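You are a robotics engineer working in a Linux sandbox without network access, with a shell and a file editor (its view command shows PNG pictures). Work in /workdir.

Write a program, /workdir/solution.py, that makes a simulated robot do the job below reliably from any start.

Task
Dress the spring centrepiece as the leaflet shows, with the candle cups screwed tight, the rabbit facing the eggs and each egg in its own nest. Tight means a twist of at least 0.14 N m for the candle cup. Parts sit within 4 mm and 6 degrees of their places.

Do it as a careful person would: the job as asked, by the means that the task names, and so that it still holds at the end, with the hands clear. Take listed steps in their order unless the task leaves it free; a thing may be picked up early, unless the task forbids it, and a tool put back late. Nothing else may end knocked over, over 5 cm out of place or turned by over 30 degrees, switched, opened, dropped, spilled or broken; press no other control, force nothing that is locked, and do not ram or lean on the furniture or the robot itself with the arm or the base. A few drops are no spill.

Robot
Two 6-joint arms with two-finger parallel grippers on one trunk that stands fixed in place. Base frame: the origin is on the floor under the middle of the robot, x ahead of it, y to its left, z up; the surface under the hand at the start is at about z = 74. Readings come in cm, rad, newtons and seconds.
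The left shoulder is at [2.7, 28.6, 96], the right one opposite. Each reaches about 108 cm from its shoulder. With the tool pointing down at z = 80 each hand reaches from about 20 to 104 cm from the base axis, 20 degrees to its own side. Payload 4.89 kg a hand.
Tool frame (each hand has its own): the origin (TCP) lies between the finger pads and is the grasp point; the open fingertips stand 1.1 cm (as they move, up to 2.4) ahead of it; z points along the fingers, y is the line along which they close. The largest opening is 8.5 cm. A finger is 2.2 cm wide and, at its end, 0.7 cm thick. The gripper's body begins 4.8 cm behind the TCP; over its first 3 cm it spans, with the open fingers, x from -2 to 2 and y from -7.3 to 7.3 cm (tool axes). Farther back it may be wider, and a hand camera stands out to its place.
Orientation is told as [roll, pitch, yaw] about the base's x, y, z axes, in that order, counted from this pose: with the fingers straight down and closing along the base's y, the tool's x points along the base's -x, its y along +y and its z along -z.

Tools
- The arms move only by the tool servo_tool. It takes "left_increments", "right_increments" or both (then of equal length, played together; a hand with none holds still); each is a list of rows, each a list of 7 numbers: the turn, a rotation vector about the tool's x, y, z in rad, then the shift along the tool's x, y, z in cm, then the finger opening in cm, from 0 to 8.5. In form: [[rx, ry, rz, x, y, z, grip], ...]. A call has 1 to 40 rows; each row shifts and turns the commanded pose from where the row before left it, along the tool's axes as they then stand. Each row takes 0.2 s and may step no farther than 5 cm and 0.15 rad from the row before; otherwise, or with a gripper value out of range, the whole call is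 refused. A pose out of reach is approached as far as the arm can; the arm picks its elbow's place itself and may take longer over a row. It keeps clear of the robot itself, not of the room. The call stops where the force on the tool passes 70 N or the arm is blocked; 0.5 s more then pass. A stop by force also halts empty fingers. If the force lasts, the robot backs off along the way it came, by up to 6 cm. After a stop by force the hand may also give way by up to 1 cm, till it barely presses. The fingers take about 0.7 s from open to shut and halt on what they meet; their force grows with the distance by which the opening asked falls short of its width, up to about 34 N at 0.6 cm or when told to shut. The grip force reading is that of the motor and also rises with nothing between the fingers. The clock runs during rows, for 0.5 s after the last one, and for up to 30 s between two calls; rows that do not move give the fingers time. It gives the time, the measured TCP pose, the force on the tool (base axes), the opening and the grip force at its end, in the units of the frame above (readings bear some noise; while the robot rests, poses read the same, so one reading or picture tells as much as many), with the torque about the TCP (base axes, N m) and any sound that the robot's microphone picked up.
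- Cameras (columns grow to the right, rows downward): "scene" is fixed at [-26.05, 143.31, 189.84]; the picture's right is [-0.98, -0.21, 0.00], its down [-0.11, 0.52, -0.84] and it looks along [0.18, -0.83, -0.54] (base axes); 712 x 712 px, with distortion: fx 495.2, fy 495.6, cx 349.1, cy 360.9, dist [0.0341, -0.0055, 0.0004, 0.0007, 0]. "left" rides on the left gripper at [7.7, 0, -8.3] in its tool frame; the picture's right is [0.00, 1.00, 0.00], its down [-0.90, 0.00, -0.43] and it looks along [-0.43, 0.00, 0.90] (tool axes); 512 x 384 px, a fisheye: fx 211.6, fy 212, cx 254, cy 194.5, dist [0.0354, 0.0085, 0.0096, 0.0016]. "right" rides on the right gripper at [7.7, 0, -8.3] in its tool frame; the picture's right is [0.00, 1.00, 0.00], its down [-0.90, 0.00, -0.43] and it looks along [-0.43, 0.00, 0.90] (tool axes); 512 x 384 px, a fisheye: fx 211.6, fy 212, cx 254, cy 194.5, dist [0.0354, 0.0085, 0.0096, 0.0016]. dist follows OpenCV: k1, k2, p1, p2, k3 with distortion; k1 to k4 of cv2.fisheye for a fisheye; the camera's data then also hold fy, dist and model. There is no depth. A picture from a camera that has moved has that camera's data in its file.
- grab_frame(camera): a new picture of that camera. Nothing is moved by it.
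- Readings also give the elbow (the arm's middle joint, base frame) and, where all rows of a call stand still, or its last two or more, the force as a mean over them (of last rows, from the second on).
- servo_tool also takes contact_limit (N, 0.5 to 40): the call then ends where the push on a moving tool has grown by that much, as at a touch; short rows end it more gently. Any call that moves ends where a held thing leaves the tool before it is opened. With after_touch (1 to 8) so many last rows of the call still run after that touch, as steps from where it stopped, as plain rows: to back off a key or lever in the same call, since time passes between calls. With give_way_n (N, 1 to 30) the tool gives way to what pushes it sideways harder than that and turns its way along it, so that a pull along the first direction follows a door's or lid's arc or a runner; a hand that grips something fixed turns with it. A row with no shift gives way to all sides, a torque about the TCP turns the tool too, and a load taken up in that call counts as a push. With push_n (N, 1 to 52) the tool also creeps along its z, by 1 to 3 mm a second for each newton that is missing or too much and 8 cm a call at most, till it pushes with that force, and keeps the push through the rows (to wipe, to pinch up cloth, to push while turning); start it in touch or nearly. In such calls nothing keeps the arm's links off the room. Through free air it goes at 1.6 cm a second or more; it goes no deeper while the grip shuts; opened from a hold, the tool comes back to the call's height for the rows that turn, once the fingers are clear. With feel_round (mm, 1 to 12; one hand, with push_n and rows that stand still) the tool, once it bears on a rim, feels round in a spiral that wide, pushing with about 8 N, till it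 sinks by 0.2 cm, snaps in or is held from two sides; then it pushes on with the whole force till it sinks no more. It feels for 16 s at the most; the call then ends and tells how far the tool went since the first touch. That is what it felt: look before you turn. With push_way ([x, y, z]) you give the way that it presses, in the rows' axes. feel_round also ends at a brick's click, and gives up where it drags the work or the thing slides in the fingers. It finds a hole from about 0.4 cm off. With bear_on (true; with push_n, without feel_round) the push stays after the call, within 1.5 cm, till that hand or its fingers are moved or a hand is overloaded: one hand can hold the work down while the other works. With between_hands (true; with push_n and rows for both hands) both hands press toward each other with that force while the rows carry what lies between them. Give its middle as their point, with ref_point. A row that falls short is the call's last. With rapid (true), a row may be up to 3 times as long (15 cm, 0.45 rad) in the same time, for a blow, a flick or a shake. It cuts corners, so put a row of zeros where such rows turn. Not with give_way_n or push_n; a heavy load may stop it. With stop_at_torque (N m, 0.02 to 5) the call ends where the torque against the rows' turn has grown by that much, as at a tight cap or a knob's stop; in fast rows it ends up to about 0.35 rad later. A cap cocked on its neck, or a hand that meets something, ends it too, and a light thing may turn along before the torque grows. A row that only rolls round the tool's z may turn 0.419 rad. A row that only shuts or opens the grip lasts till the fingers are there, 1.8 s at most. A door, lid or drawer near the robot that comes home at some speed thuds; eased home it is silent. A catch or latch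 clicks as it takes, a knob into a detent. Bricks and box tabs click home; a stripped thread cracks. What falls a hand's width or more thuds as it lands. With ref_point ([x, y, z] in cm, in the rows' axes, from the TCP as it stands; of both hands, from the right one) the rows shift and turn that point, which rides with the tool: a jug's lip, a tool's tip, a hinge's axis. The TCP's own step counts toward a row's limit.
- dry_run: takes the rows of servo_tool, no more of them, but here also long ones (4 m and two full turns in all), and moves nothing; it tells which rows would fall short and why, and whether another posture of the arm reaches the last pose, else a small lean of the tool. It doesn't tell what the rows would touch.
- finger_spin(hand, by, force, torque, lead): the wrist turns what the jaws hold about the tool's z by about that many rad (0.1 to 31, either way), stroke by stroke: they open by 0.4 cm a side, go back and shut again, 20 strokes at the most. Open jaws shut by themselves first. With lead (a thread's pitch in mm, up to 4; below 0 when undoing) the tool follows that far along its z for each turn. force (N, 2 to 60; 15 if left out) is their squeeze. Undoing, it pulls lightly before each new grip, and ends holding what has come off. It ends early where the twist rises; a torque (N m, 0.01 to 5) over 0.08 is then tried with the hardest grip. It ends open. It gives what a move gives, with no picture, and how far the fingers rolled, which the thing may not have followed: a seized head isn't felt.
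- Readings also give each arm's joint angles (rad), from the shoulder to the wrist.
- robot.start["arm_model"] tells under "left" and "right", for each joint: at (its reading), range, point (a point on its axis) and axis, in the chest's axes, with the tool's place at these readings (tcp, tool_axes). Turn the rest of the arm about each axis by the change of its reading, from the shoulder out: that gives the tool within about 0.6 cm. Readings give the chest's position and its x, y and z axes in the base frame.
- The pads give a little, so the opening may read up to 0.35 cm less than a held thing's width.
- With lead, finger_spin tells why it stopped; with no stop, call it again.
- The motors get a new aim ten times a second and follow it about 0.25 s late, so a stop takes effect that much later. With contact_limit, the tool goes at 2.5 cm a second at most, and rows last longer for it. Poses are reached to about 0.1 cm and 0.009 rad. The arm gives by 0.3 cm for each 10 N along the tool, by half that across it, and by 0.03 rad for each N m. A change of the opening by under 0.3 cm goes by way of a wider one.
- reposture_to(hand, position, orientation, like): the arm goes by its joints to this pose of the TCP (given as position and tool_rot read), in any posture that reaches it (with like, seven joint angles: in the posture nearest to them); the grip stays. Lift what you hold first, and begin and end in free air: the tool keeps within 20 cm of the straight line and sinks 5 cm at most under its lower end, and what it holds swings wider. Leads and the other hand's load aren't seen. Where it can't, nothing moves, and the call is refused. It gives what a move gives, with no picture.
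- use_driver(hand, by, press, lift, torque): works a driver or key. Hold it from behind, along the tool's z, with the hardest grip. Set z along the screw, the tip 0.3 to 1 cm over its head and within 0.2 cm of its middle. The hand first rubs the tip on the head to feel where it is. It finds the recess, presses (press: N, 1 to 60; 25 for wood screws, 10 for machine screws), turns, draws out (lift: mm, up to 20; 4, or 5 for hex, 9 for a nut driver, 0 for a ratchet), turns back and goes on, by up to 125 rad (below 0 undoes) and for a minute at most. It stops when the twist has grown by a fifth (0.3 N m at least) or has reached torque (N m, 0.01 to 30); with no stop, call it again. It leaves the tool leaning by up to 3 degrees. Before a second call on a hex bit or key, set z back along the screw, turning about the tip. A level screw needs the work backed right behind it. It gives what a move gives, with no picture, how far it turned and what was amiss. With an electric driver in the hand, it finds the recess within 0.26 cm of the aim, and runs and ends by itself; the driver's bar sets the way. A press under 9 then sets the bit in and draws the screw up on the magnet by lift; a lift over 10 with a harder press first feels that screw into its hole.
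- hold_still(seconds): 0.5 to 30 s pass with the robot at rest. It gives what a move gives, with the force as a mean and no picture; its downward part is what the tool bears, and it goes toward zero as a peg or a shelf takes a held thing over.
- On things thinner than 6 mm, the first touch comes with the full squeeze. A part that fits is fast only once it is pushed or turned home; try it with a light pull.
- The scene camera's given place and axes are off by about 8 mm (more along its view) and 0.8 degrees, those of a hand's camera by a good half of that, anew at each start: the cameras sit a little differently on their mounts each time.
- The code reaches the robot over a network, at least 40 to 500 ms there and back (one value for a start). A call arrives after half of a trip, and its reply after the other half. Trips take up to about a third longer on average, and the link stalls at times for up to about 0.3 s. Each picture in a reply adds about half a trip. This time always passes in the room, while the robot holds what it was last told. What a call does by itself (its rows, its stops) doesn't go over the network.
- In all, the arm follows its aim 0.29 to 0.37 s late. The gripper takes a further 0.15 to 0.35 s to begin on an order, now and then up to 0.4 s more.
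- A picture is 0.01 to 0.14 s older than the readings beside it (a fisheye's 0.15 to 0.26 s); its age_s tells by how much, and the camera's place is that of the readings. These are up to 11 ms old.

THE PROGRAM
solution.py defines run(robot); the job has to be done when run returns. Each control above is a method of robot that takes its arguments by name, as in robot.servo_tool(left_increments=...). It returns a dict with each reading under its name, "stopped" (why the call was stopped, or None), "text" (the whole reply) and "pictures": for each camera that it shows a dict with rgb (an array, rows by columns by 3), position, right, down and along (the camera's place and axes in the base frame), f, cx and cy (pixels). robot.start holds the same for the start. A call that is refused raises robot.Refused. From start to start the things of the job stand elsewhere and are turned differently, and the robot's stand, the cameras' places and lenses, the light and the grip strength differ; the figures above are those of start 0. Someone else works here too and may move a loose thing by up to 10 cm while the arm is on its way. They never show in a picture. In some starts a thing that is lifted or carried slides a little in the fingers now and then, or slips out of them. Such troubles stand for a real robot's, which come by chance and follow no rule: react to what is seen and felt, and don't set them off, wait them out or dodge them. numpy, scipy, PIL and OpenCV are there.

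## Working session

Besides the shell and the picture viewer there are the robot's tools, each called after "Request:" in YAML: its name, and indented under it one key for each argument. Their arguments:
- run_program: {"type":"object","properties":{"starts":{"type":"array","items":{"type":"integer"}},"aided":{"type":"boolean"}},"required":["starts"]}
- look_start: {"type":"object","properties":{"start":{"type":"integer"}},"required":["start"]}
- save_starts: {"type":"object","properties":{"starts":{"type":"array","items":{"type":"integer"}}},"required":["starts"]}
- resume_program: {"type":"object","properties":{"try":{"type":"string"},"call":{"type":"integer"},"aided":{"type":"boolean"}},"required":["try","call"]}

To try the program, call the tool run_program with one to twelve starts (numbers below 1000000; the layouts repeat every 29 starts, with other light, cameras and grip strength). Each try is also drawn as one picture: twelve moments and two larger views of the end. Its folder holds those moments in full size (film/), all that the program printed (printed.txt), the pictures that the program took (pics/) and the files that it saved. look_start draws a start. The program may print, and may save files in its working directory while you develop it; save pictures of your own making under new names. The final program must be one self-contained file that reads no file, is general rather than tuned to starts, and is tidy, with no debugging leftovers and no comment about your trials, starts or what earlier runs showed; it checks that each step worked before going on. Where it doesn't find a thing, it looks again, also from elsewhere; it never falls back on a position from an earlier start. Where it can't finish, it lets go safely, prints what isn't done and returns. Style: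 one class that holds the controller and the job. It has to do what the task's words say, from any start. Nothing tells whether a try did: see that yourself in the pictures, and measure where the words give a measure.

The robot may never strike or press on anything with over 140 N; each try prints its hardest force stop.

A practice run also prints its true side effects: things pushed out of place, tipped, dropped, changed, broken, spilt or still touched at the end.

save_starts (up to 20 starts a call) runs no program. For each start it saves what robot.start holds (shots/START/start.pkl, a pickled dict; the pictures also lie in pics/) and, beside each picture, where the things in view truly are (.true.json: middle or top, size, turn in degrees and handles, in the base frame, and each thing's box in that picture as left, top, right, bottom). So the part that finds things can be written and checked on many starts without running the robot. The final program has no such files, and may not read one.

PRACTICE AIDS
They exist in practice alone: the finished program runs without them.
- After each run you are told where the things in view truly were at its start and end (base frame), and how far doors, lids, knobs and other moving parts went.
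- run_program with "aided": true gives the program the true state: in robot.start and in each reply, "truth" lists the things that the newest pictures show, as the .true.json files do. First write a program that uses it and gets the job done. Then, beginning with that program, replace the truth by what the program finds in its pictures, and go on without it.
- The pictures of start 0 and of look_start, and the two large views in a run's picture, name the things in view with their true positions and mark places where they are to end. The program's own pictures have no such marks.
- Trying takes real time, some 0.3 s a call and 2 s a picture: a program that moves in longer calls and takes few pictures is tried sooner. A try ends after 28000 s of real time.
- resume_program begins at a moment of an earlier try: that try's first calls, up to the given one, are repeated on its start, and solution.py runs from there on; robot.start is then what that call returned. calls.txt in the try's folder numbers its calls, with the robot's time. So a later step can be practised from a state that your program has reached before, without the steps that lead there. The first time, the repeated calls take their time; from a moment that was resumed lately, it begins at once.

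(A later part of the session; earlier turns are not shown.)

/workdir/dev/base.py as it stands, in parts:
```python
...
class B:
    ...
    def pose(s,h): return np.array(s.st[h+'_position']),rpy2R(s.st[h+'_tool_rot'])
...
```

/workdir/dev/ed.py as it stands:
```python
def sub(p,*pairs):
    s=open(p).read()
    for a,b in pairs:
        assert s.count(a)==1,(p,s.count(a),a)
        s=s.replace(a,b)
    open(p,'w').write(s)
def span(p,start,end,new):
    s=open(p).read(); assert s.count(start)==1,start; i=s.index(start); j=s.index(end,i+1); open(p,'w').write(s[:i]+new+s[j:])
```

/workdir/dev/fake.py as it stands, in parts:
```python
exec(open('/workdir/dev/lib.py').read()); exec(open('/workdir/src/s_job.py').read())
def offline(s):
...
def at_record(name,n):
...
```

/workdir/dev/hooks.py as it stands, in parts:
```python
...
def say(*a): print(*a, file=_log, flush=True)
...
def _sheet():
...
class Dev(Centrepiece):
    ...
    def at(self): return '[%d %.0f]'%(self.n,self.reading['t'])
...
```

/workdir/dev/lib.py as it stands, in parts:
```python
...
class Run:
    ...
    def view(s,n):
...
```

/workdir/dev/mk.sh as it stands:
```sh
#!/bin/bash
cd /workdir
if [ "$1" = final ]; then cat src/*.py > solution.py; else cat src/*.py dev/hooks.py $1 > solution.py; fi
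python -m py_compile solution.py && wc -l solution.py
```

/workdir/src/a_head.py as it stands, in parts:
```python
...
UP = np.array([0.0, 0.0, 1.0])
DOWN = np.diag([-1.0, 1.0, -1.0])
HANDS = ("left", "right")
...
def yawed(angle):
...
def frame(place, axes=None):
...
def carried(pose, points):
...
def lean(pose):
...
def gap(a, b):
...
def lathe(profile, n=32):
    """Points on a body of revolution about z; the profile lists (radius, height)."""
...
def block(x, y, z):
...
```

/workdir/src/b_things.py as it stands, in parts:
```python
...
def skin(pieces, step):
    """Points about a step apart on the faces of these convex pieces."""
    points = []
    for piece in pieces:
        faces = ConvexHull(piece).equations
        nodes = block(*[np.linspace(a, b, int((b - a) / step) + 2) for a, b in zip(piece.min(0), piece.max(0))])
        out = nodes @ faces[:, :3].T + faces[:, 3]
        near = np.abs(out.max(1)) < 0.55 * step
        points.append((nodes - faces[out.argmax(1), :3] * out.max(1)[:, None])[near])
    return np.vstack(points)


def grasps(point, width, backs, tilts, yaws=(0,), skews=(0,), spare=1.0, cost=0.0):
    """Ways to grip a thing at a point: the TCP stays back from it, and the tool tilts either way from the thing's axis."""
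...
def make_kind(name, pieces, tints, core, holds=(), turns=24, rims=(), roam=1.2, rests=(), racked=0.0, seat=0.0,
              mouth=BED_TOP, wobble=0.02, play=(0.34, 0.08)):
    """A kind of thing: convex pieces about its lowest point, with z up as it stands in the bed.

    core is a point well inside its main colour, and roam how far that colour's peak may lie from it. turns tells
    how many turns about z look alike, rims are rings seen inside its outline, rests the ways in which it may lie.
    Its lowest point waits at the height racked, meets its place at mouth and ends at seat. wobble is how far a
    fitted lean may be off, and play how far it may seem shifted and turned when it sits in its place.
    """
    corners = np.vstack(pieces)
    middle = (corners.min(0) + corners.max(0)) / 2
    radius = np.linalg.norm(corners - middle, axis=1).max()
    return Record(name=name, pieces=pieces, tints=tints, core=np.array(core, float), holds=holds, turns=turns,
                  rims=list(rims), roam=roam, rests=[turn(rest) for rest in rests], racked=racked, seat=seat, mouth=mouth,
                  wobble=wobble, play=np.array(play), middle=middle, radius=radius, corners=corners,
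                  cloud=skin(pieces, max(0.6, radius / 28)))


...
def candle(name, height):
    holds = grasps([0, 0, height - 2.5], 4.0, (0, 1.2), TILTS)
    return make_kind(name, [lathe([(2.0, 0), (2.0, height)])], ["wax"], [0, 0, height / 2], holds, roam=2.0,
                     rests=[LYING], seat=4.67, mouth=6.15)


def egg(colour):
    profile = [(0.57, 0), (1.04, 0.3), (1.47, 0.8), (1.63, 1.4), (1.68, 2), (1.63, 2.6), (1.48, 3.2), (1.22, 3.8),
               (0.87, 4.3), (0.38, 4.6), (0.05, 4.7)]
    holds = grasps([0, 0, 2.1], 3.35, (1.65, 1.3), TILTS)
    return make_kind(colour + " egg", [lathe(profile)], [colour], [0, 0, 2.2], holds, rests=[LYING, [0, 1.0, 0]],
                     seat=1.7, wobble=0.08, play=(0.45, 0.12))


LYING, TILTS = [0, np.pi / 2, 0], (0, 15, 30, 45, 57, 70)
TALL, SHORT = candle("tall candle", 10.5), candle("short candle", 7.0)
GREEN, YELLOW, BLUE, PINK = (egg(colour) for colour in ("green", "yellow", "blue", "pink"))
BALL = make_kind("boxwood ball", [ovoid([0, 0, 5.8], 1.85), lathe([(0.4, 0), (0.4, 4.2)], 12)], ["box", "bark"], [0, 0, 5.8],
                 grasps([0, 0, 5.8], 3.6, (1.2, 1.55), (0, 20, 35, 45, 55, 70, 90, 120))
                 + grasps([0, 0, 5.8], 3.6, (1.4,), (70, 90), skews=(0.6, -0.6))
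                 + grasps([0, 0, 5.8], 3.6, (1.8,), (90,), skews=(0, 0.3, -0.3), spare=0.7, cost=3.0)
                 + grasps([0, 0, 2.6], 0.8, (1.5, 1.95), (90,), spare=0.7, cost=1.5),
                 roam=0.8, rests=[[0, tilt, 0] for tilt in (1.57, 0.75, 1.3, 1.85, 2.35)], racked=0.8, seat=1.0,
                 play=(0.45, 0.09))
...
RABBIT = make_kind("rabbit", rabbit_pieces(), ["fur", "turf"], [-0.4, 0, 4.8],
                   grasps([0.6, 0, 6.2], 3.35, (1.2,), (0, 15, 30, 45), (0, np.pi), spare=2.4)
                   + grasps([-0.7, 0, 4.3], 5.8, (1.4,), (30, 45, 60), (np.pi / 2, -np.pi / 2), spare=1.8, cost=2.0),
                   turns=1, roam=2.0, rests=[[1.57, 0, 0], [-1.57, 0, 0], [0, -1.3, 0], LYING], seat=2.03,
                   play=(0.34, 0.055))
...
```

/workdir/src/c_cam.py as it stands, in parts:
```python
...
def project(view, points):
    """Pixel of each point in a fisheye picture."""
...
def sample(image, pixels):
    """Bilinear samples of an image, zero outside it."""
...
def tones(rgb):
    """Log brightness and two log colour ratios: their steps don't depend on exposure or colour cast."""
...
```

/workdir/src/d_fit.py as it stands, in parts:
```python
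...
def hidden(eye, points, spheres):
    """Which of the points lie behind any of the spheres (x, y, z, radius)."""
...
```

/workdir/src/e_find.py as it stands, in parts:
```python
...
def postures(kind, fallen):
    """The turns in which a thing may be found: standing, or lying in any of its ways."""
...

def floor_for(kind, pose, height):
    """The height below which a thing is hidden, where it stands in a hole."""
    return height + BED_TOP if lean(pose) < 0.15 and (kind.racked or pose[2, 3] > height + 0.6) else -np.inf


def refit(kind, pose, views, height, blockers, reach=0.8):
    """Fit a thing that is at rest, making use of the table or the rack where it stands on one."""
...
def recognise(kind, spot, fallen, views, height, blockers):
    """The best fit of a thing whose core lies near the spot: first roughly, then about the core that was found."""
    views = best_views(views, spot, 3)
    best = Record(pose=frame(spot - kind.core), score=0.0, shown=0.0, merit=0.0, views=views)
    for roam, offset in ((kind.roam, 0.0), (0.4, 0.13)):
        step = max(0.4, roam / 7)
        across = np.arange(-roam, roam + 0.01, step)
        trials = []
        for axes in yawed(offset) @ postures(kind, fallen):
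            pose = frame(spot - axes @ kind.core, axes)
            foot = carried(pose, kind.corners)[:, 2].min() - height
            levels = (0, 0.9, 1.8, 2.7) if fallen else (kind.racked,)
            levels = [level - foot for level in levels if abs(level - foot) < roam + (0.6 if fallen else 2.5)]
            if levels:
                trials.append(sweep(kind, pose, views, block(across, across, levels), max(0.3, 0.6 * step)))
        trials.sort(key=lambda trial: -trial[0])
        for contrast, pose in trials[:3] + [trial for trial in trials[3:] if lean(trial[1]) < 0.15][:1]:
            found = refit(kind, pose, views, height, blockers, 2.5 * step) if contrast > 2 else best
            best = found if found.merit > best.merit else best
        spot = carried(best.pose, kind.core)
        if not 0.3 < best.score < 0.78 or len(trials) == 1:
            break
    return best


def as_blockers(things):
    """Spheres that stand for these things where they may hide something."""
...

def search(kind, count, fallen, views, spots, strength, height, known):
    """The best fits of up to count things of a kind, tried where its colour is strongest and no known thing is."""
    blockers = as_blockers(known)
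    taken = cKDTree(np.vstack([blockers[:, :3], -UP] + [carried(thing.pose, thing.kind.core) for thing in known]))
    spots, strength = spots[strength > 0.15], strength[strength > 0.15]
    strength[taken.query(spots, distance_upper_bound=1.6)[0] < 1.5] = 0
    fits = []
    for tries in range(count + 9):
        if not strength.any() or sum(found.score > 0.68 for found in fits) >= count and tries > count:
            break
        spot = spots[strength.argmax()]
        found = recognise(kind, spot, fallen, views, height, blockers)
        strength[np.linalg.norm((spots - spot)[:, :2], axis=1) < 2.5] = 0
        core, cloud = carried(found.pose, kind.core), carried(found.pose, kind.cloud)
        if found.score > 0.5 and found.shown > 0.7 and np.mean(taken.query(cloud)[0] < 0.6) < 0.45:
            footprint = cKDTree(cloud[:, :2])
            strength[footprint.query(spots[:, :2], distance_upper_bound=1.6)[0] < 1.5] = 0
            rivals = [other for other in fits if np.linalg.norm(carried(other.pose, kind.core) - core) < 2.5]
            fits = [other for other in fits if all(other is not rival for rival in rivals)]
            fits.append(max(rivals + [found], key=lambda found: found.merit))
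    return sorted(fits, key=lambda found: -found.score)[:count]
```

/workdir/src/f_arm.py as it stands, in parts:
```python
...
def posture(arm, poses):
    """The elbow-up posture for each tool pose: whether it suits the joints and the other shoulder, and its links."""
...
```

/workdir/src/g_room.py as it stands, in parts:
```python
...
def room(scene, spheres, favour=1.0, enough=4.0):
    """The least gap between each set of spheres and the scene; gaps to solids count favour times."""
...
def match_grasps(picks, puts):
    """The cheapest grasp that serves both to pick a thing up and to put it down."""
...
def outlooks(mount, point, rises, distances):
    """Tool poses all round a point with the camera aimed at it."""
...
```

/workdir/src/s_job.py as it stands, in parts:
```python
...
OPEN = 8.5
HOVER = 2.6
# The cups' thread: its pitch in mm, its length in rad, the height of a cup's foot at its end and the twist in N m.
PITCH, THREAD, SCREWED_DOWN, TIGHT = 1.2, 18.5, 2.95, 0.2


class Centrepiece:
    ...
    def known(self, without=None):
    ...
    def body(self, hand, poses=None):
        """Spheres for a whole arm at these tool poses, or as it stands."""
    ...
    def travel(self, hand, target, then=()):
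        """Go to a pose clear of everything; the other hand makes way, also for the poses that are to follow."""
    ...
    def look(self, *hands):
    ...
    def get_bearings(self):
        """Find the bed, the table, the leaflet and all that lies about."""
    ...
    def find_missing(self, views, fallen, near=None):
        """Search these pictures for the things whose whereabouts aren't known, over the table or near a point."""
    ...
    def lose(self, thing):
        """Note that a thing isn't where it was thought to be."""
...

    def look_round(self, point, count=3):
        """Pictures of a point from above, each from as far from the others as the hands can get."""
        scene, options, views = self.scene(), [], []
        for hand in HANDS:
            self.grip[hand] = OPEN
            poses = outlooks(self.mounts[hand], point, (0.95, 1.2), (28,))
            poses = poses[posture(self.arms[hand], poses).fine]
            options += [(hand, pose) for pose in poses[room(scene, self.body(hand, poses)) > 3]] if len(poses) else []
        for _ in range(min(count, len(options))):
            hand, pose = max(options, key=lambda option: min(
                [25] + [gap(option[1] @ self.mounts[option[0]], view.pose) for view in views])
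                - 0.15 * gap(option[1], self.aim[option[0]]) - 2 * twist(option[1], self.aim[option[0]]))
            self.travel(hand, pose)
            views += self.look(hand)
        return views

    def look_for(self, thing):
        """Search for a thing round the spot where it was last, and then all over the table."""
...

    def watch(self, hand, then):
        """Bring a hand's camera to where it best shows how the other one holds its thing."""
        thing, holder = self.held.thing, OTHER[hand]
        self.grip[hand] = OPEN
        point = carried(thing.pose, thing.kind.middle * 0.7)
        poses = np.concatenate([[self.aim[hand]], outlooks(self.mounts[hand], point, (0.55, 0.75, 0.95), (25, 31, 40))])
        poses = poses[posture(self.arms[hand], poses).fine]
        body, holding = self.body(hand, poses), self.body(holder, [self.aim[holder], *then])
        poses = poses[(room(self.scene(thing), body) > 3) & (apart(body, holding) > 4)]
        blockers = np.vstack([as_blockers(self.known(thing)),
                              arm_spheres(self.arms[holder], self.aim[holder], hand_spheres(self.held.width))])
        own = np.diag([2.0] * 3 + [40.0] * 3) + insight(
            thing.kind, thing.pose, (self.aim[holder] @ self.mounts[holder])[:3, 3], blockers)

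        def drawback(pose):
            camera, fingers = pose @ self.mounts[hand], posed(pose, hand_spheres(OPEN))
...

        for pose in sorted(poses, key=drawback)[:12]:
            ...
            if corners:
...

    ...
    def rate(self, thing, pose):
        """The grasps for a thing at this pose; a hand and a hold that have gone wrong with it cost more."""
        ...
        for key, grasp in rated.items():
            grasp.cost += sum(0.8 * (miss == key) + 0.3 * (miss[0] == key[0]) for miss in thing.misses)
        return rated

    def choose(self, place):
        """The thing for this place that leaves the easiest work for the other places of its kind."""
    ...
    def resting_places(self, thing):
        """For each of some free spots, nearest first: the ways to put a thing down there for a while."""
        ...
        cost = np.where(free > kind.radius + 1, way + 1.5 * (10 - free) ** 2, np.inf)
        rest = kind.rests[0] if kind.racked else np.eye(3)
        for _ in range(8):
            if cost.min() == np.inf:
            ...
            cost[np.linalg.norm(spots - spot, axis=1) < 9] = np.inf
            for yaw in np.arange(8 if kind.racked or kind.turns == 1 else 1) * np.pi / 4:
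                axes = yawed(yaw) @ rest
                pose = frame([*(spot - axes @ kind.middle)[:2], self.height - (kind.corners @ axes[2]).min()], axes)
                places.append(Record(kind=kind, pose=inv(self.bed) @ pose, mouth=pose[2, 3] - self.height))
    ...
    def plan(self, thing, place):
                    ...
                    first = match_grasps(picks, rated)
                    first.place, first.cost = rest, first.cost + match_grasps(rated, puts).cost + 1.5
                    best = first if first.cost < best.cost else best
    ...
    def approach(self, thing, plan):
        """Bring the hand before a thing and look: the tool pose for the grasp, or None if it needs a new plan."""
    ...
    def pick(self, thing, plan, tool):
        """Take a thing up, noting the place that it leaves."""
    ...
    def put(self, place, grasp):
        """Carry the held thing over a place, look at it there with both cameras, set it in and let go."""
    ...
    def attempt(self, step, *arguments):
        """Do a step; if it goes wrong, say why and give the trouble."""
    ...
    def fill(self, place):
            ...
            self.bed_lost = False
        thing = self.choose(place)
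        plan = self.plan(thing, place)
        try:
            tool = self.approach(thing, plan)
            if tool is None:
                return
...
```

View /workdir/dev/a.png

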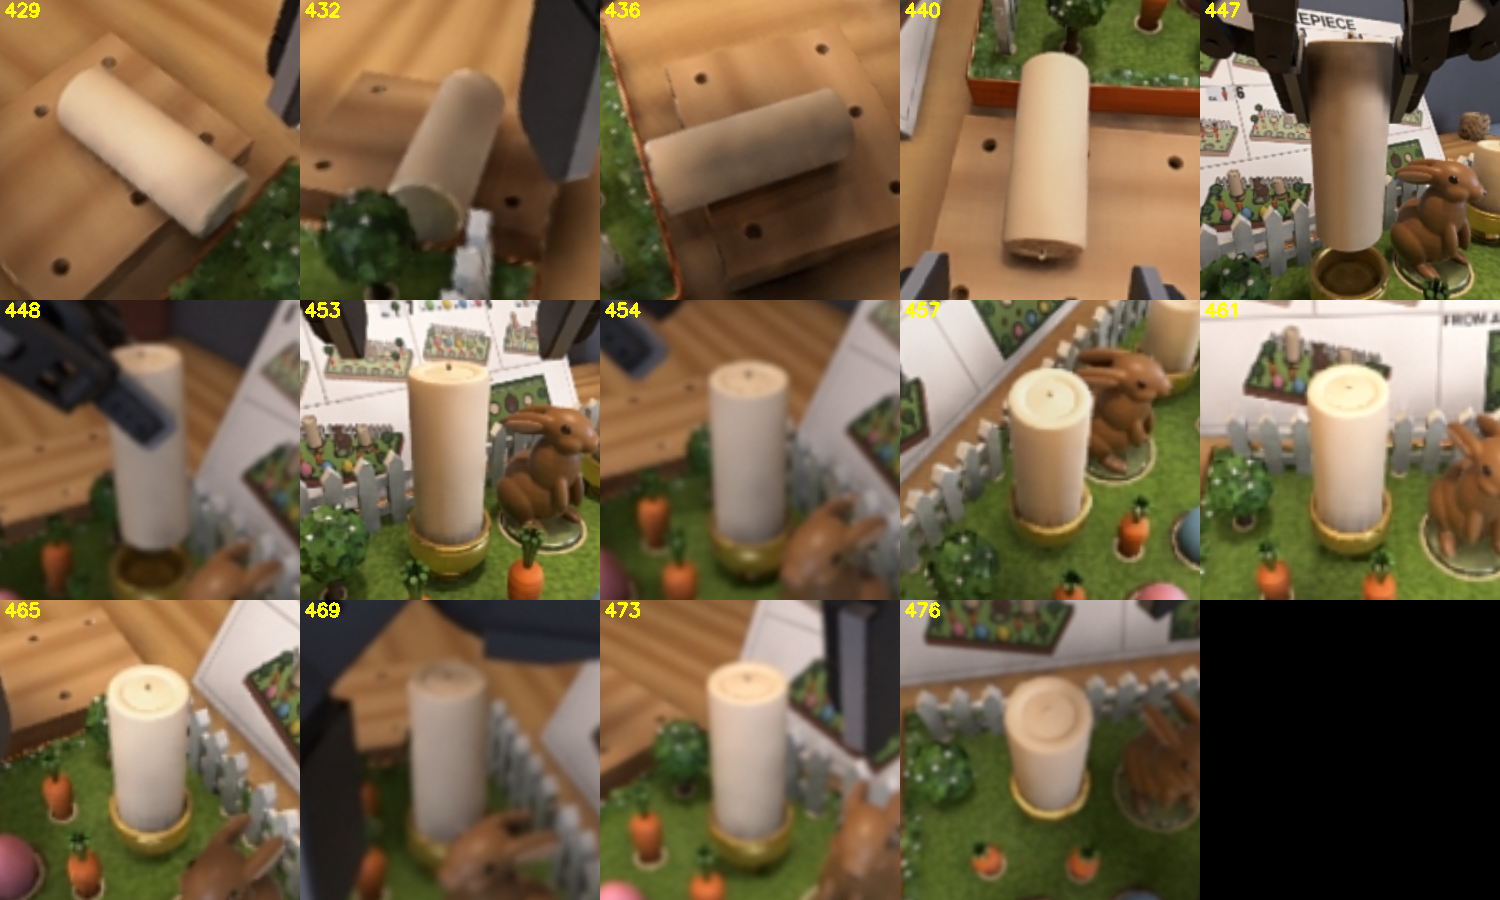

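```bash
cd /workdir && cp -r src /tmp/src_021 && python - <<'E'
exec(open('dev/ed.py').read())
sub('src/b_things.py',
('''    holds = grasps([0, 0, height - 2.5], 4.0, (0, 1.2), TILTS)
    return make_kind(name, [lathe([(2.0, 0), (2.0, height)])], ["wax"], [0, 0, height / 2], holds, roam=2.0,
                     rests=[LYING], seat=4.67, mouth=6.15)''',
'''    holds = (grasps([0, 0, height - 2.5], 4.0, (0, 1.2), TILTS + (90,))
             + grasps([0, 0, 2.5], 4.0, (1.2,), (90, 120, 135), cost=1.0))
    return make_kind(name, [lathe([(2.0, 0), (2.0, height)])], ["wax"], [0, 0, height / 2], holds, roam=2.0,
                     rests=[LYING, [0, 0.8, 0]], seat=4.67, mouth=6.15)'''),
('''    holds = grasps([0, 0, 2.1], 3.35, (1.65, 1.3), TILTS)
''','''    holds = (grasps([0, 0, 2.1], 3.35, (1.65, 1.3), TILTS + (90, 115))
             + grasps([0, 0, 2.2], 3.55, (1.5,), (70, 90, 110), skews=(0.5, -0.5)))
'''),
('''                 + grasps([0, 0, 2.6], 0.8, (1.5, 1.95), (90,), spare=0.7, cost=1.5),''',
'''                 + grasps([0, 0, 2.6], 0.8, (1.5, 1.95), (90,), spare=0.7, cost=1.5)
                 + grasps([0, 0, 1.2], 0.8, (1.5,), (115, 135), cost=3.0),'''),
('''                   + grasps([-0.7, 0, 4.3], 5.8, (1.4,), (30, 45, 60), (np.pi / 2, -np.pi / 2), spare=1.8, cost=2.0),''',
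'''                   + grasps([-0.7, 0, 4.3], 5.8, (1.4,), (30, 45, 60, 90), (np.pi / 2, -np.pi / 2), spare=1.8, cost=2.0)
                   + grasps([0, 0, 0.6], 5.45, (1.3,), (90, 110), (1.1, 1.57, 2.0), cost=3.0),'''),
('''radius=radius, corners=corners,
                  cloud=skin(pieces, max(0.6, radius / 28)))''','''radius=radius, corners=corners,
                  cloud=skin(pieces, max(0.6, radius / 28)))'''),
('''        faces = ConvexHull(piece).equations
''','''        faces = ConvexHull(piece).equations
'''))
sub('src/e_find.py',
('''        if not 0.3 < best.score < 0.78 or len(trials) == 1:
            break
    return best
''','''        if not 0.3 < best.score < 0.78 or len(trials) == 1:
            break
    if best.score > 0.3 and lean(best.pose) > 0.8:
        best = max(best, refit(kind, end_for_end(kind, best.pose), views, height, blockers), key=lambda found: found.merit)
    return best
'''),
('''def floor_for(''','''def end_for_end(kind, pose):
    return pose @ frame(2 * kind.middle[2] * UP, DOWN)


def floor_for('''),
('''def search(kind''','''def is_filled(point, things):
    """Whether the point lies inside any of these things."""
    return any((ConvexHull(piece).equations @ inv(thing.pose) @ np.append(point, 1)).max() < 0
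               for thing in things if gap(thing.pose, frame(point)) < 2 * thing.kind.radius for piece in thing.kind.pieces)


def search(kind'''),
('''        if found.score > 0.5 and found.shown > 0.7 and np.mean(taken.query(cloud)[0] < 0.6) < 0.45:
''','''        plain = found.score > 0.5 and found.shown > 0.7
        if plain and np.mean(taken.query(cloud)[0] < 0.6) < 0.45 and not is_filled(core, known):
'''))
open('src/e_find.py','a').write('''

def candle_end(kind, pose):
    """Points on the top of a candle, clear of its edge."""
    disc = block(*[np.arange(-1.6, 1.61, 0.2)] * 2, [2 * kind.middle[2]])
    return carried(pose, disc[np.hypot(disc[:, 0], disc[:, 1]) < 1.62])


def mottle(view, points):
    """How far the brightness at these points of a face strays from smooth shading."""
    pixels = project(view, points)
    u, v = (pixels - pixels.mean(0)).T
    light = sample(cv2.GaussianBlur(view.tones[..., 0], (0, 0), 0.8), pixels)
    smooth = np.c_[np.ones(len(u)), u, v, u * u, u * v, v * v]
    return np.std(light - smooth @ np.linalg.lstsq(smooth, light, rcond=None)[0])
''')
sub('src/s_job.py',
('''    def look_round(self, point, count=3):
        """Pictures of a point from above, each from as far from the others as the hands can get."""
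        scene, options, views = self.scene(), [], []
        for hand in HANDS:
            self.grip[hand] = OPEN
            poses = outlooks(self.mounts[hand], point, (0.95, 1.2), (28,))
            poses = poses[posture(self.arms[hand], poses).fine]
            options += [(hand, pose) for pose in poses[room(scene, self.body(hand, poses)) > 3]] if len(poses) else []
        for _ in range(min(count, len(options))):
''','''    def stations(self, point, rises, distances):
        """The hands and their poses in free air from which a camera is aimed at a point."""
        scene, options = self.scene(), []
        for hand in HANDS:
            self.grip[hand] = OPEN
            poses = outlooks(self.mounts[hand], point, rises, distances)
            poses = poses[posture(self.arms[hand], poses).fine]
            options += [(hand, pose) for pose in poses[room(scene, self.body(hand, poses)) > 3]] if len(poses) else []
        return options

    def look_round(self, point):
        """Three pictures of a point from above, each from as far from the others as the hands can get."""
        options, views = self.stations(point, (0.95, 1.2), (28,)), []
        for _ in options[:3]:
'''),
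('''    def watch(self, hand, then):''','''    def wick_mark(self, thing, pose):
        """How mottled the top of a fallen candle looks if this is its pose; undecided where no camera can see it."""
        face, blockers = candle_end(thing.kind, pose), as_blockers(self.known(thing))

        def sight(option):
            eye = (option[1] @ self.mounts[option[0]])[:3, 3]
            return (not hidden(eye, face, blockers).any()) * 20 * (eye - face.mean(0)) @ pose[:3, 2] / np.sum((eye - face.mean(0)) ** 2)

        best = max(self.stations(face.mean(0), (0.55, 0.75, 0.95), (20, 26)), key=sight, default=None)
        if best is None or sight(best) < 0.35:
            return WICK
        self.travel(*best)
        views = self.look(best[0])
        found = refit(thing.kind, pose, views + thing.views, self.height, blockers, 0.5)
        return mottle(views[0], candle_end(thing.kind, found.pose)) if found.score > 0.45 else WICK

    def watch(self, hand, then):'''),
('''HOVER = 2.6
''','''HOVER = 2.6
# A candle's end that is more mottled than this has the wick.
WICK = 0.015
'''),
('''sum(0.8 * (miss == key) + 0.3 * (miss[0] == key[0]) for miss in thing.misses)''','''0.8 * thing.misses.count(key) ** 2 + 0.3 * sum(hand == key[0] for hand, _ in thing.misses)'''),
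('''        rest = kind.rests[0] if kind.racked else np.eye(3)
''','''        ways = [axes for axes in postures(kind, True)[::3] if abs(axes[2, 2]) < 0.2 or axes[2, 2] > 0.99 and not kind.racked]
'''),
('''            for yaw in np.arange(8 if kind.racked or kind.turns == 1 else 1) * np.pi / 4:
                axes = yawed(yaw) @ rest
''','''            for axes in ways:
'''),
('''        thing = self.choose(place)
        plan = self.plan(thing, place)
''','''        thing = self.choose(place)
        if thing.kind.tints == ["wax"] and lean(thing.pose) > 0.6:
            thing.pose = max(thing.pose, end_for_end(thing.kind, thing.pose), key=lambda pose: self.wick_mark(thing, pose))
        plan = self.plan(thing, place)
'''))
E
grep -n 'look_round(' src/s_job.py
cat > /tmp/p.py <<'E'
exec(open('/workdir/dev/fake.py').read())
tl=lambda T:np.degrees(np.arccos(min(1,-T[2,2])))
for name,n,kind in [('021_start27',233,RABBIT),('021_start37',197,RABBIT),('021_start37',216,RABBIT),('021_start40',434,GREEN),('021_start53',468,YELLOW),('021_start33',454,BALL),('021_start33',629,BALL)]:
    R=Run(name); ns=sorted(R.by); n=min(k for k in ns if k>=n); c=at_record(name,n)
    ts=[t for t in c.things if t.kind is kind]
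    t=max(ts,key=lambda t:9 if t.pose is None else lean(t.pose)*(gap(t.pose,c.bed)<20))
    if t.pose is None:
        prev=[k for k in ns if k<n][-3:]; vs=[R.view(k) for k in prev]; c.find_missing(vs,True,c.bed[:3,3])
        if t.pose is None: print(name,n,'not found'); continue
    pl=[p for p in c.places if p.kind is kind][-1]; t0=time.time()
    picks=c.rate(t,t.pose)
    print(name,n,kind.name,carried(t.pose,kind.core),round(np.degrees(lean(t.pose))),sorted((round(g.cost,1),k[0][0],k[1],round(g.room,1)) for k,g in picks.items())[:5])
    try:
        p=c.plan(t,pl); print('   ',p.hand,p.number,'cost %.1f'%p.cost,'RELAY lean %.0f'%np.degrees(lean(p.place.pose)) if p.place is not pl else '','tilt %.0f %.0f room %.1f %.1f'%(tl(p.pick.tool),tl(p.put.tool),p.pick.room,p.put.room),'%.0f s'%(time.time()-t0))
    except LookupError as e: print('   ',e)
E
python /tmp/p.py
```

```text
187:            views = self.look_round(self.bed[:3, 3])
241:    def look_round(self, point):
257:            self.find_missing(self.look_round(point), True, point)
364:            found = self.measure(thing, place, self.look_round(carried(self.bed @ place.pose, thing.kind.core)))
645:            self.move_bed(self.spot_bed(self.look_round(self.bed[:3, 3])))
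021_start27 233 rabbit [69.66 -5.63 79.18] 103 [(np.float64(3.7), 'l', np.int64(34), np.float64(2.0)), (np.float64(3.8), 'l', np.int64(35), np.float64(2.0)), (np.float64(3.9), 'l', np.int64(38), np.float64(2.0)), (np.float64(4.0), 'l', np.int64(39), np.float64(2.0)), (np.float64(4.0), 'r', np.int64(34), np.float64(2.0))]
    right 16 cost 37.8 RELAY lean 0 tilt 58 45 room -0.5 2.0 8 s
021_start37 198 rabbit [61.9  -6.26 79.27] 95 [(np.float64(4.0), 'l', np.int64(35), np.float64(1.1)), (np.float64(4.1), 'l', np.int64(34), np.float64(1.1)), (np.float64(4.3), 'r', np.int64(35), np.float64(1.1)), (np.float64(4.5), 'l', np.int64(30), np.float64(0.9)), (np.float64(4.5), 'r', np.int64(34), np.float64(1.1))]
    left 16 cost 27.4 RELAY lean 0 tilt 52 45 room -0.2 2.0 8 s
021_start37 217 rabbit [63.22 -3.96 79.  ] 93 [(np.float64(3.8), 'l', np.int64(35), np.float64(2.0)), (np.float64(4.1), 'r', np.int64(35), np.float64(2.0)), (np.float64(4.3), 'l', np.int64(34), np.float64(1.0)), (np.float64(4.7), 'r', np.int64(34), np.float64(1.0)), (np.float64(15.1), 'r', np.int64(29), np.float64(-0.0))]
    left 16 cost 32.3 RELAY lean 0 tilt 49 45 room -0.3 2.0 8 s
021_start40 434 green egg [64.88 -7.01 77.9 ] 108 [(np.float64(4.3), 'l', np.int64(0), np.float64(0.3)), (np.float64(4.4), 'l', np.int64(15), np.float64(0.3)), (np.float64(4.4), 'r', np.int64(0), np.float64(0.3)), (np.float64(4.4), 'r', np.int64(15), np.float64(0.3)), (np.float64(4.6), 'r', np.int64(14), np.float64(0.3))]
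    right 0 cost 19.1 RELAY lean 90 tilt 7 25 room 0.3 2.0 10 s
021_start53 468 yellow egg [ 66.38 -12.54  78.61] 97 [(np.float64(2.9), 'l', np.int64(30), np.float64(0.5)), (np.float64(3.0), 'r', np.int64(30), np.float64(0.5)), (np.float64(3.1), 'r', np.int64(31), np.float64(0.4)), (np.float64(3.1), 'r', np.int64(35), np.float64(0.5)), (np.float64(3.2), 'l', np.int64(31), np.float64(0.4))]
    right 34 cost 17.9 RELAY lean 90 tilt 7 0 room 0.4 2.0 10 s
021_start33 454 boxwood ball [ 69.84 -32.4   78.49] 86 [(np.float64(9.4), 'r', np.int64(49), np.float64(0.2)), (np.float64(10.1), 'r', np.int64(50), np.float64(0.2)), (np.float64(14.3), 'r', np.int64(30), np.float64(-0.1)), (np.float64(15.9), 'r', np.int64(48), np.float64(0.0)), (np.float64(16.6), 'r', np.int64(51), np.float64(0.0))]
    right 49 cost 17.9 RELAY lean 90 tilt 29 25 room 0.2 1.8 10 s
021_start33 630 boxwood ball [ 63.86 -20.65  78.39] 138 [(np.float64(17.0), 'r', np.int64(51), np.float64(-0.0)), (np.float64(17.1), 'l', np.int64(51), np.float64(-0.0)), (np.float64(17.2), 'r', np.int64(48), np.float64(-0.0)), (np.float64(17.7), 'l', np.int64(48), np.float64(-0.0)), (np.float64(19.8), 'r', np.int64(50), np.float64(-0.1))]
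    right 51 cost 26.2 RELAY lean 90 tilt 50 45 room -0.0 1.5 11 s
```

```bash
cd /workdir && python - <<'E'
exec(open('dev/ed.py').read())
sub('src/s_job.py',
('''first.place, first.cost = rest, first.cost + match_grasps(rated, puts).cost + 1.5''','''first.place, first.cost = rest, first.cost + min(match_grasps(rated, puts).cost, 14) + 1.5'''))
E
python /tmp/p.py | grep -v np.float
cat > dev/x_lay.py <<'E'

_true=[None]
class Layer(Dev):
    def wick_mark(self,thing,pose):
        n=self.n; m=super().wick_mark(thing,pose)
        say(self.at(),'WICK',thing.kind.name,'top' if pose[:3,2]@_true[0]>0 else 'bottom','%.4f'%m,'looked' if self.n>n else 'unseen','%.2f'%_last[0].score)
        if self.n>n: _wick.append((self.n,thing.kind.name,_last[0].pose,pose[:3,2]@_true[0]>0))
        return m
    def lay(self,thing,rng):
        picks=self.rate(thing,thing.pose); opts=[]
        for number,rests in zip(range(2),self.resting_places(thing)):
            for rest in rests:
                if lean(rest.pose)>1:
                    p=match_grasps(picks,self.rate(thing,self.bed@rest.pose)); p.place=rest
                    if p.cost<9: opts.append(p)
        p=opts[rng.integers(len(opts))]; p.hold=thing.kind.holds[p.number]
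        say(self.at(),'LAY',thing.kind.name,p.hand,p.cost,(self.bed@p.place.pose)[:3,3])
        tool=self.approach(thing,p); self.pick(thing,p,tool); self.put(p.place,p.put)
        _true[0]=thing.pose[:3,2].copy(); b=thing.pose
        self.lose(thing); self.look_for(thing)
        say(self.at(),'LAID',thing.kind.name,'moved',carried(thing.pose,thing.kind.core)-carried(b,thing.kind.core),'dir %.2f'%(thing.pose[:3,2]@_true[0]))
        _laid.append((self.n,thing.kind.name,thing.pose,_true[0]))
        if thing.kind in (TALL,SHORT):
            for pose in (thing.pose,end_for_end(thing.kind,thing.pose)): self.wick_mark(thing,pose)
_wick=[]; _laid=[]
def run(robot):
    d=Layer(robot); rng=np.random.default_rng(int(robot.start['pictures']['left']['rgb'].sum()))
    try:
        d.get_bearings()
        for kind in (TALL,SHORT,[GREEN,YELLOW,BLUE,PINK][rng.integers(4)]):
            t=[t for t in d.things if t.kind is kind][0]
            try: d.lay(t,rng)
            except Exception as e:
                say('FAILED',repr(e))
                if d.held: d.attempt(d.let_go)
        pl=[p for p in d.places if p.kind is kind][0]
        for k in range(4):
            if not pl.done: d.attempt(d.fill,pl)
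    except Exception: traceback.print_exc(); say(traceback.format_exc())
    finally:
        pickle.dump((_wick,_laid),open('wick.pkl','wb'))
        _sheet(); print(d.at(),'cpu %.0f mem %d'%(time.process_time(),resource.getrusage(0).ru_maxrss/1024))
E
dev/mk.sh dev/x_lay.py
```

```text
    left 35 cost 22.6 RELAY lean 90 tilt 13 0 room 2.0 2.0 8 s
    left 35 cost 22.7 RELAY lean 90 tilt 13 0 room 1.1 2.0 8 s
    left 35 cost 22.5 RELAY lean 90 tilt 8 0 room 2.0 2.0 8 s
    right 0 cost 19.1 RELAY lean 90 tilt 7 25 room 0.3 2.0 10 s
    right 34 cost 17.9 RELAY lean 90 tilt 7 0 room 0.4 2.0 10 s
    right 49 cost 17.9 RELAY lean 90 tilt 29 25 room 0.2 1.8 10 s
    right 51 cost 26.2 RELAY lean 90 tilt 50 45 room -0.0 1.5 12 s
1855 solution.py
```

Request:
run_program:
  starts: [58,59,60,61,62,63]

```text
start 58: the program ran to its end; ended at 369 s after 136 calls; force stops 0; side effects: none; picture: runs/022_start58/film.png
truly, at the start (base frame, cm): moss bed middle [77.4, -11.2, 76.0], turned -85.0 degrees; picket fence middle [69.8, 20.4, 78.7], turned -95.0 degrees; picket fence middle [75.2, 19.9, 78.7], turned -95.0 degrees; picket fence middle [80.7, 19.4, 78.7], turned -95.0 degrees; wooden carrot middle [69.5, -36.0, 78.5], turned -90.0 degrees; boxwood ball middle [99.7, -47.8, 75.8], turned 0.0 degrees; wooden carrot middle [74.7, -36.0, 78.5], turned -90.0 degrees; boxwood ball middle [80.0, -45.8, 76.4], turned -48.0 degrees; wooden carrot middle [79.9, -36.0, 78.5], turned -90.0 degrees; boxwood ball middle [59.1, -33.7, 75.8], turned 48.0 degrees; wooden carrot middle [85.1, -36.0, 78.5], turned -90.0 degrees; boxwood ball middle [68.1, -50.3, 75.8], turned 26.0 degrees; wooden egg middle [59.2, -51.0, 76.4], turned -104.0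 degrees; wooden egg middle [68.1, -58.3, 76.4], turned -99.0 degrees; wooden egg middle [76.8, -54.1, 76.4], turned -154.0 degrees; wooden egg middle [56.6, -21.2, 76.4], turned 164.0 degrees
truly, at the end (base frame, cm): moss bed middle [77.4, -11.2, 76.0], turned -85.0 degrees; picket fence middle [69.8, 20.4, 78.7], turned -95.0 degrees; picket fence middle [75.2, 19.9, 78.7], turned -95.0 degrees; picket fence middle [80.7, 19.4, 78.7], turned -95.0 degrees; wooden carrot middle [69.5, -36.0, 78.5], turned -90.0 degrees; boxwood ball middle [99.7, -47.8, 75.8], turned 0.0 degrees; wooden carrot middle [74.7, -36.0, 78.5], turned -90.0 degrees; wooden carrot middle [79.9, -36.0, 78.5], turned -90.0 degrees; boxwood ball middle [59.1, -33.7, 75.8], turned 48.0 degrees; wooden carrot middle [85.1, -36.0, 78.5], turned -90.0 degrees; boxwood ball middle [68.1, -50.3, 75.8], turned 26.0 degrees; wooden egg middle [70.0, -2.4, 78.1], turned -161.0 degrees; wooden egg middle [68.1, -58.3, 76.4], turned -99.0 degrees; wooden egg middle [76.8, -54.1, 76.4], turned -154.0 degrees; wooden egg middle [56.6, -21.2, 76.4], turned 164.0 degrees; small rabbit middle [67.7, 38.7, 79.0], turned -7.0 degrees
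[136 367] cpu 65 mem 301

start 59: the program ran to its end; ended at 483 s after 202 calls; force stops 0; side effects: none; picture: runs/022_start59/film.png
truly, at the start (base frame, cm): moss bed middle [60.7, 3.9, 76.0], turned -92.0 degrees; picket fence middle [61.9, 34.1, 78.7], turned -83.0 degrees; picket fence middle [67.4, 34.8, 78.7], turned -83.0 degrees; picket fence middle [72.8, 35.4, 78.7], turned -83.0 degrees; wooden carrot middle [54.1, -19.8, 78.5], turned -100.0 degrees; boxwood ball middle [65.7, -40.6, 75.8], turned 141.0 degrees; wooden carrot middle [59.2, -20.7, 78.5], turned -100.0 degrees; boxwood ball middle [42.7, -18.9, 75.8], turned -15.0 degrees; wooden carrot middle [64.4, -21.6, 78.5], turned -100.0 degrees; boxwood ball middle [80.0, -28.0, 75.8], turned 113.0 degrees; wooden carrot middle [69.5, -22.5, 78.5], turned -100.0 degrees; boxwood ball middle [74.9, -20.3, 75.8], turned -172.0 degrees; wooden egg middle [44.6, -27.0, 76.4], turned 99.0 degrees; wooden egg middle [44.2, -1.7, 76.4], turned 167.0 degrees; wooden egg middle [50.7, -41.9, 76.4], turned -119.0 degrees; wooden egg middle [45.5, -8.2, 76.4], turned -89.0 degrees
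truly, at the end (base frame, cm): moss bed middle [60.7, 3.9, 76.0], turned -92.0 degrees; picket fence middle [61.9, 34.1, 78.7], turned -83.0 degrees; picket fence middle [67.4, 34.8, 78.7], turned -83.0 degrees; picket fence middle [72.8, 35.4, 78.7], turned -83.0 degrees; wooden carrot middle [54.1, -19.8, 78.5], turned -100.0 degrees; boxwood ball middle [65.7, -40.6, 75.8], turned 141.0 degrees; wooden carrot middle [59.2, -20.7, 78.5], turned -100.0 degrees; boxwood ball middle [42.7, -18.9, 75.8], turned -15.0 degrees; wooden carrot middle [64.4, -21.6, 78.5], turned -100.0 degrees; boxwood ball middle [80.0, -28.0, 75.8], turned 113.0 degrees; wooden carrot middle [69.5, -22.5, 78.5], turned -100.0 degrees; boxwood ball middle [74.9, -20.3, 75.8], turned -172.0 degrees; wooden egg middle [41.5, -32.7, 76.4], turned 100.0 degrees; wooden egg middle [44.2, -1.7, 76.4], turned 167.0 degrees; wooden egg middle [54.0, 0.8, 78.1], turned 150.0 degrees; wooden egg middle [45.5, -8.2, 76.4], turned -89.0 degrees
[202 482] cpu 74 mem 348

start 60: the program ran to its end; ended at 562 s after 205 calls; force stops 0; side effects: none; picture: runs/022_start60/film.png
truly, at the start (base frame, cm): moss bed middle [60.8, -7.0, 76.0], turned -90.0 degrees; picket fence middle [55.6, 20.7, 78.7], turned -95.0 degrees; picket fence middle [61.1, 20.3, 78.7], turned -95.0 degrees; picket fence middle [66.6, 19.8, 78.7], turned -95.0 degrees; wooden carrot middle [56.2, -32.5, 78.5], turned -90.0 degrees; boxwood ball middle [56.2, -38.5, 78.6], turned -90.0 degrees; wooden carrot middle [61.4, -32.5, 78.5], turned -90.0 degrees; boxwood ball middle [74.1, -47.6, 75.8], turned 133.0 degrees; wooden carrot middle [66.6, -32.5, 78.5], turned -90.0 degrees; boxwood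 ball middle [45.8, -43.9, 75.8], turned -126.0 degrees; wooden carrot middle [71.8, -32.5, 78.5], turned -90.0 degrees; boxwood ball middle [75.0, -22.4, 75.8], turned 161.0 degrees; wooden egg middle [43.6, -10.4, 76.4], turned -10.0 degrees; wooden egg middle [54.2, -46.2, 76.4], turned 140.0 degrees; wooden egg middle [45.7, -30.0, 76.4], turned -172.0 degrees; wooden egg middle [45.1, 0.5, 76.4], turned 86.0 degrees
truly, at the end (base frame, cm): moss bed middle [60.8, -7.0, 76.0], turned -90.0 degrees; picket fence middle [55.6, 20.7, 78.7], turned -95.0 degrees; picket fence middle [61.1, 20.3, 78.7], turned -95.0 degrees; picket fence middle [66.6, 19.8, 78.7], turned -95.0 degrees; wooden carrot middle [56.2, -32.5, 78.5], turned -90.0 degrees; boxwood ball middle [56.2, -38.5, 78.6], turned -90.0 degrees; wooden carrot middle [61.4, -32.5, 78.5], turned -90.0 degrees; boxwood ball middle [74.1, -47.6, 75.8], turned 133.0 degrees; wooden carrot middle [66.6, -32.5, 78.5], turned -90.0 degrees; boxwood ball middle [45.8, -43.9, 75.8], turned -126.0 degrees; wooden carrot middle [71.8, -32.5, 78.5], turned -90.0 degrees; boxwood ball middle [75.0, -22.4, 75.8], turned 161.0 degrees; wooden egg middle [43.6, -10.4, 76.4], turned -10.0 degrees; wooden egg middle [54.2, -46.2, 76.4], turned 140.0 degrees; wooden egg middle [54.3, -10.1, 78.1], turned -65.0 degrees; wooden egg middle [45.1, 0.5, 76.4], turned 86.0 degrees
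[205 560] cpu 119 mem 345

start 61: the program ran to its end; ended at 406 s after 186 calls; force stops 0; side effects: none; picture: runs/022_start61/film.png
truly, at the start (base frame, cm): moss bed middle [73.7, -17.1, 76.0], turned -97.0 degrees; picket fence middle [70.2, 10.6, 78.7], turned -90.0 degrees; picket fence middle [75.7, 10.6, 78.7], turned -90.0 degrees; picket fence middle [81.2, 10.6, 78.7], turned -90.0 degrees; wooden carrot middle [64.5, -41.0, 78.5], turned -90.0 degrees; boxwood ball middle [89.4, -49.3, 75.8], turned -57.0 degrees; wooden carrot middle [69.7, -41.0, 78.5], turned -90.0 degrees; boxwood ball middle [71.2, -51.7, 76.4], turned 3.0 degrees; wooden carrot middle [74.9, -41.0, 78.5], turned -90.0 degrees; boxwood ball middle [64.9, -56.4, 75.8], turned -173.0 degrees; wooden carrot middle [80.1, -41.0, 78.5], turned -90.0 degrees; boxwood ball middle [55.4, -59.2, 75.8], turned 77.0 degrees; wooden egg middle [55.6, -37.4, 76.4], turned -1.0 degrees; wooden egg middle [57.5, -52.1, 76.4], turned 90.0 degrees; wooden egg middle [52.6, -46.1, 76.4], turned 45.0 degrees; wooden egg middle [56.2, -30.3, 76.4], turned -11.0 degrees
truly, at the end (base frame, cm): moss bed middle [73.7, -17.1, 76.0], turned -97.0 degrees; picket fence middle [70.2, 10.6, 78.7], turned -90.0 degrees; picket fence middle [75.7, 10.6, 78.7], turned -90.0 degrees; picket fence middle [81.2, 10.6, 78.7], turned -90.0 degrees; wooden carrot middle [64.5, -41.0, 78.5], turned -90.0 degrees; boxwood ball middle [89.4, -49.3, 75.8], turned -57.0 degrees; wooden carrot middle [69.7, -41.0, 78.5], turned -90.0 degrees; boxwood ball middle [71.2, -51.7, 76.4], turned 3.0 degrees; wooden carrot middle [74.9, -41.0, 78.5], turned -90.0 degrees; boxwood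 ball middle [64.9, -56.4, 75.8], turned -173.0 degrees; wooden carrot middle [80.1, -41.0, 78.5], turned -90.0 degrees; boxwood ball middle [55.4, -59.2, 75.8], turned 77.0 degrees; wooden egg middle [55.6, -37.4, 76.4], turned -1.0 degrees; wooden egg middle [67.6, -13.2, 78.1], turned 159.0 degrees; wooden egg middle [52.6, -46.1, 76.4], turned 45.0 degrees; wooden egg middle [56.2, -30.3, 76.4], turned -11.0 degrees
[186 406] cpu 71 mem 350

start 62: the program ran to its end; ended at 457 s after 192 calls; force stops 0; side effects: none; picture: runs/022_start62/film.png
truly, at the start (base frame, cm): moss bed middle [64.2, -16.4, 76.0], turned -88.0 degrees; picket fence middle [50.9, 11.6, 78.7], turned -94.0 degrees; picket fence middle [56.4, 11.2, 78.7], turned -94.0 degrees; picket fence middle [61.9, 10.8, 78.7], turned -94.0 degrees; wooden carrot middle [54.5, -41.0, 78.5], turned -90.0 degrees; boxwood ball middle [44.8, -55.0, 75.8], turned -146.0 degrees; wooden carrot middle [59.7, -41.0, 78.5], turned -90.0 degrees; boxwood ball middle [79.9, -51.0, 75.8], turned 102.0 degrees; wooden carrot middle [64.9, -41.0, 78.5], turned -90.0 degrees; boxwood ball middle [40.5, -44.8, 75.8], turned 168.0 degrees; wooden carrot middle [70.1, -41.0, 78.5], turned -90.0 degrees; boxwood ball middle [64.3, -57.8, 75.8], turned 18.0 degrees; wooden egg middle [46.2, -18.7, 76.4], turned 38.0 degrees; wooden egg middle [47.8, -43.5, 76.4], turned 49.0 degrees; wooden egg middle [53.1, -55.8, 76.4], turned -161.0 degrees; wooden egg middle [46.9, -32.9, 76.4], turned -45.0 degrees
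truly, at the end (base frame, cm): moss bed middle [64.2, -16.4, 76.0], turned -88.0 degrees; picket fence middle [50.9, 11.6, 78.7], turned -94.0 degrees; picket fence middle [56.4, 11.2, 78.7], turned -94.0 degrees; picket fence middle [61.9, 10.8, 78.7], turned -94.0 degrees; wooden carrot middle [54.5, -41.0, 78.5], turned -90.0 degrees; boxwood ball middle [44.8, -55.0, 75.8], turned -146.0 degrees; wooden carrot middle [59.7, -41.0, 78.5], turned -90.0 degrees; boxwood ball middle [79.9, -51.0, 75.8], turned 102.0 degrees; wooden carrot middle [64.9, -41.0, 78.5], turned -90.0 degrees; boxwood ball middle [40.5, -44.8, 75.8], turned 168.0 degrees; wooden carrot middle [70.1, -41.0, 78.5], turned -90.0 degrees; boxwood ball middle [64.3, -57.8, 75.8], turned 18.0 degrees; wooden egg middle [46.2, -18.7, 76.4], turned 38.0 degrees; wooden egg middle [57.5, -13.5, 78.1], turned -172.0 degrees; wooden egg middle [53.1, -55.8, 76.4], turned -161.0 degrees; wooden egg middle [46.9, -32.9, 76.4], turned -45.0 degrees
[192 456] cpu 79 mem 367

start 63: the program ran to its end; ended at 447 s after 166 calls; force stops 0; side effects: none; picture: runs/022_start63/film.png
truly, at the start (base frame, cm): moss bed middle [76.5, -13.5, 76.0], turned -91.0 degrees; picket fence middle [75.9, 20.5, 78.7], turned -116.0 degrees; picket fence middle [80.8, 18.1, 78.7], turned -116.0 degrees; picket fence middle [85.7, 15.6, 78.7], turned -116.0 degrees; wooden carrot middle [69.5, -36.0, 78.5], turned -90.0 degrees; boxwood ball middle [64.3, -45.0, 75.8], turned -134.0 degrees; wooden carrot middle [74.7, -36.0, 78.5], turned -90.0 degrees; boxwood ball middle [73.8, -50.4, 75.8], turned -135.0 degrees; wooden carrot middle [79.9, -36.0, 78.5], turned -90.0 degrees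; boxwood ball middle [63.5, -54.8, 75.7], turned 16.0 degrees; wooden carrot middle [85.1, -36.0, 78.5], turned -90.0 degrees; boxwood ball middle [95.5, -43.5, 75.8], turned -128.0 degrees; wooden egg middle [57.7, -25.0, 76.4], turned -104.0 degrees; wooden egg middle [81.6, -50.3, 76.4], turned -59.0 degrees; wooden egg middle [60.1, -39.4, 76.4], turned 87.0 degrees; wooden egg middle [60.3, -3.8, 76.4], turned -13.0 degrees
truly, at the end (base frame, cm): moss bed middle [76.5, -13.5, 76.0], turned -91.0 degrees; picket fence middle [75.9, 20.5, 78.7], turned -116.0 degrees; picket fence middle [80.8, 18.1, 78.7], turned -116.0 degrees; picket fence middle [85.7, 15.6, 78.7], turned -116.0 degrees; wooden carrot middle [69.5, -36.0, 78.5], turned -90.0 degrees; boxwood ball middle [64.3, -45.0, 75.8], turned -134.0 degrees; wooden carrot middle [74.7, -36.0, 78.5], turned -90.0 degrees; boxwood ball middle [73.8, -50.4, 75.8], turned -135.0 degrees; wooden carrot middle [79.9, -36.0, 78.5], turned -90.0 degrees; boxwood ball middle [63.5, -54.8, 75.7], turned 16.0 degrees; wooden carrot middle [85.1, -36.0, 78.5], turned -90.0 degrees; boxwood ball middle [95.5, -43.5, 75.8], turned -128.0 degrees; wooden egg middle [57.7, -25.0, 76.4], turned -104.0 degrees; wooden egg middle [81.6, -50.3, 76.4], turned -59.0 degrees; wooden egg middle [60.1, -39.4, 76.4], turned 87.0 degrees; wooden egg middle [69.7, -22.7, 78.1], turned -22.0 degrees
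[166 446] cpu 115 mem 353
```

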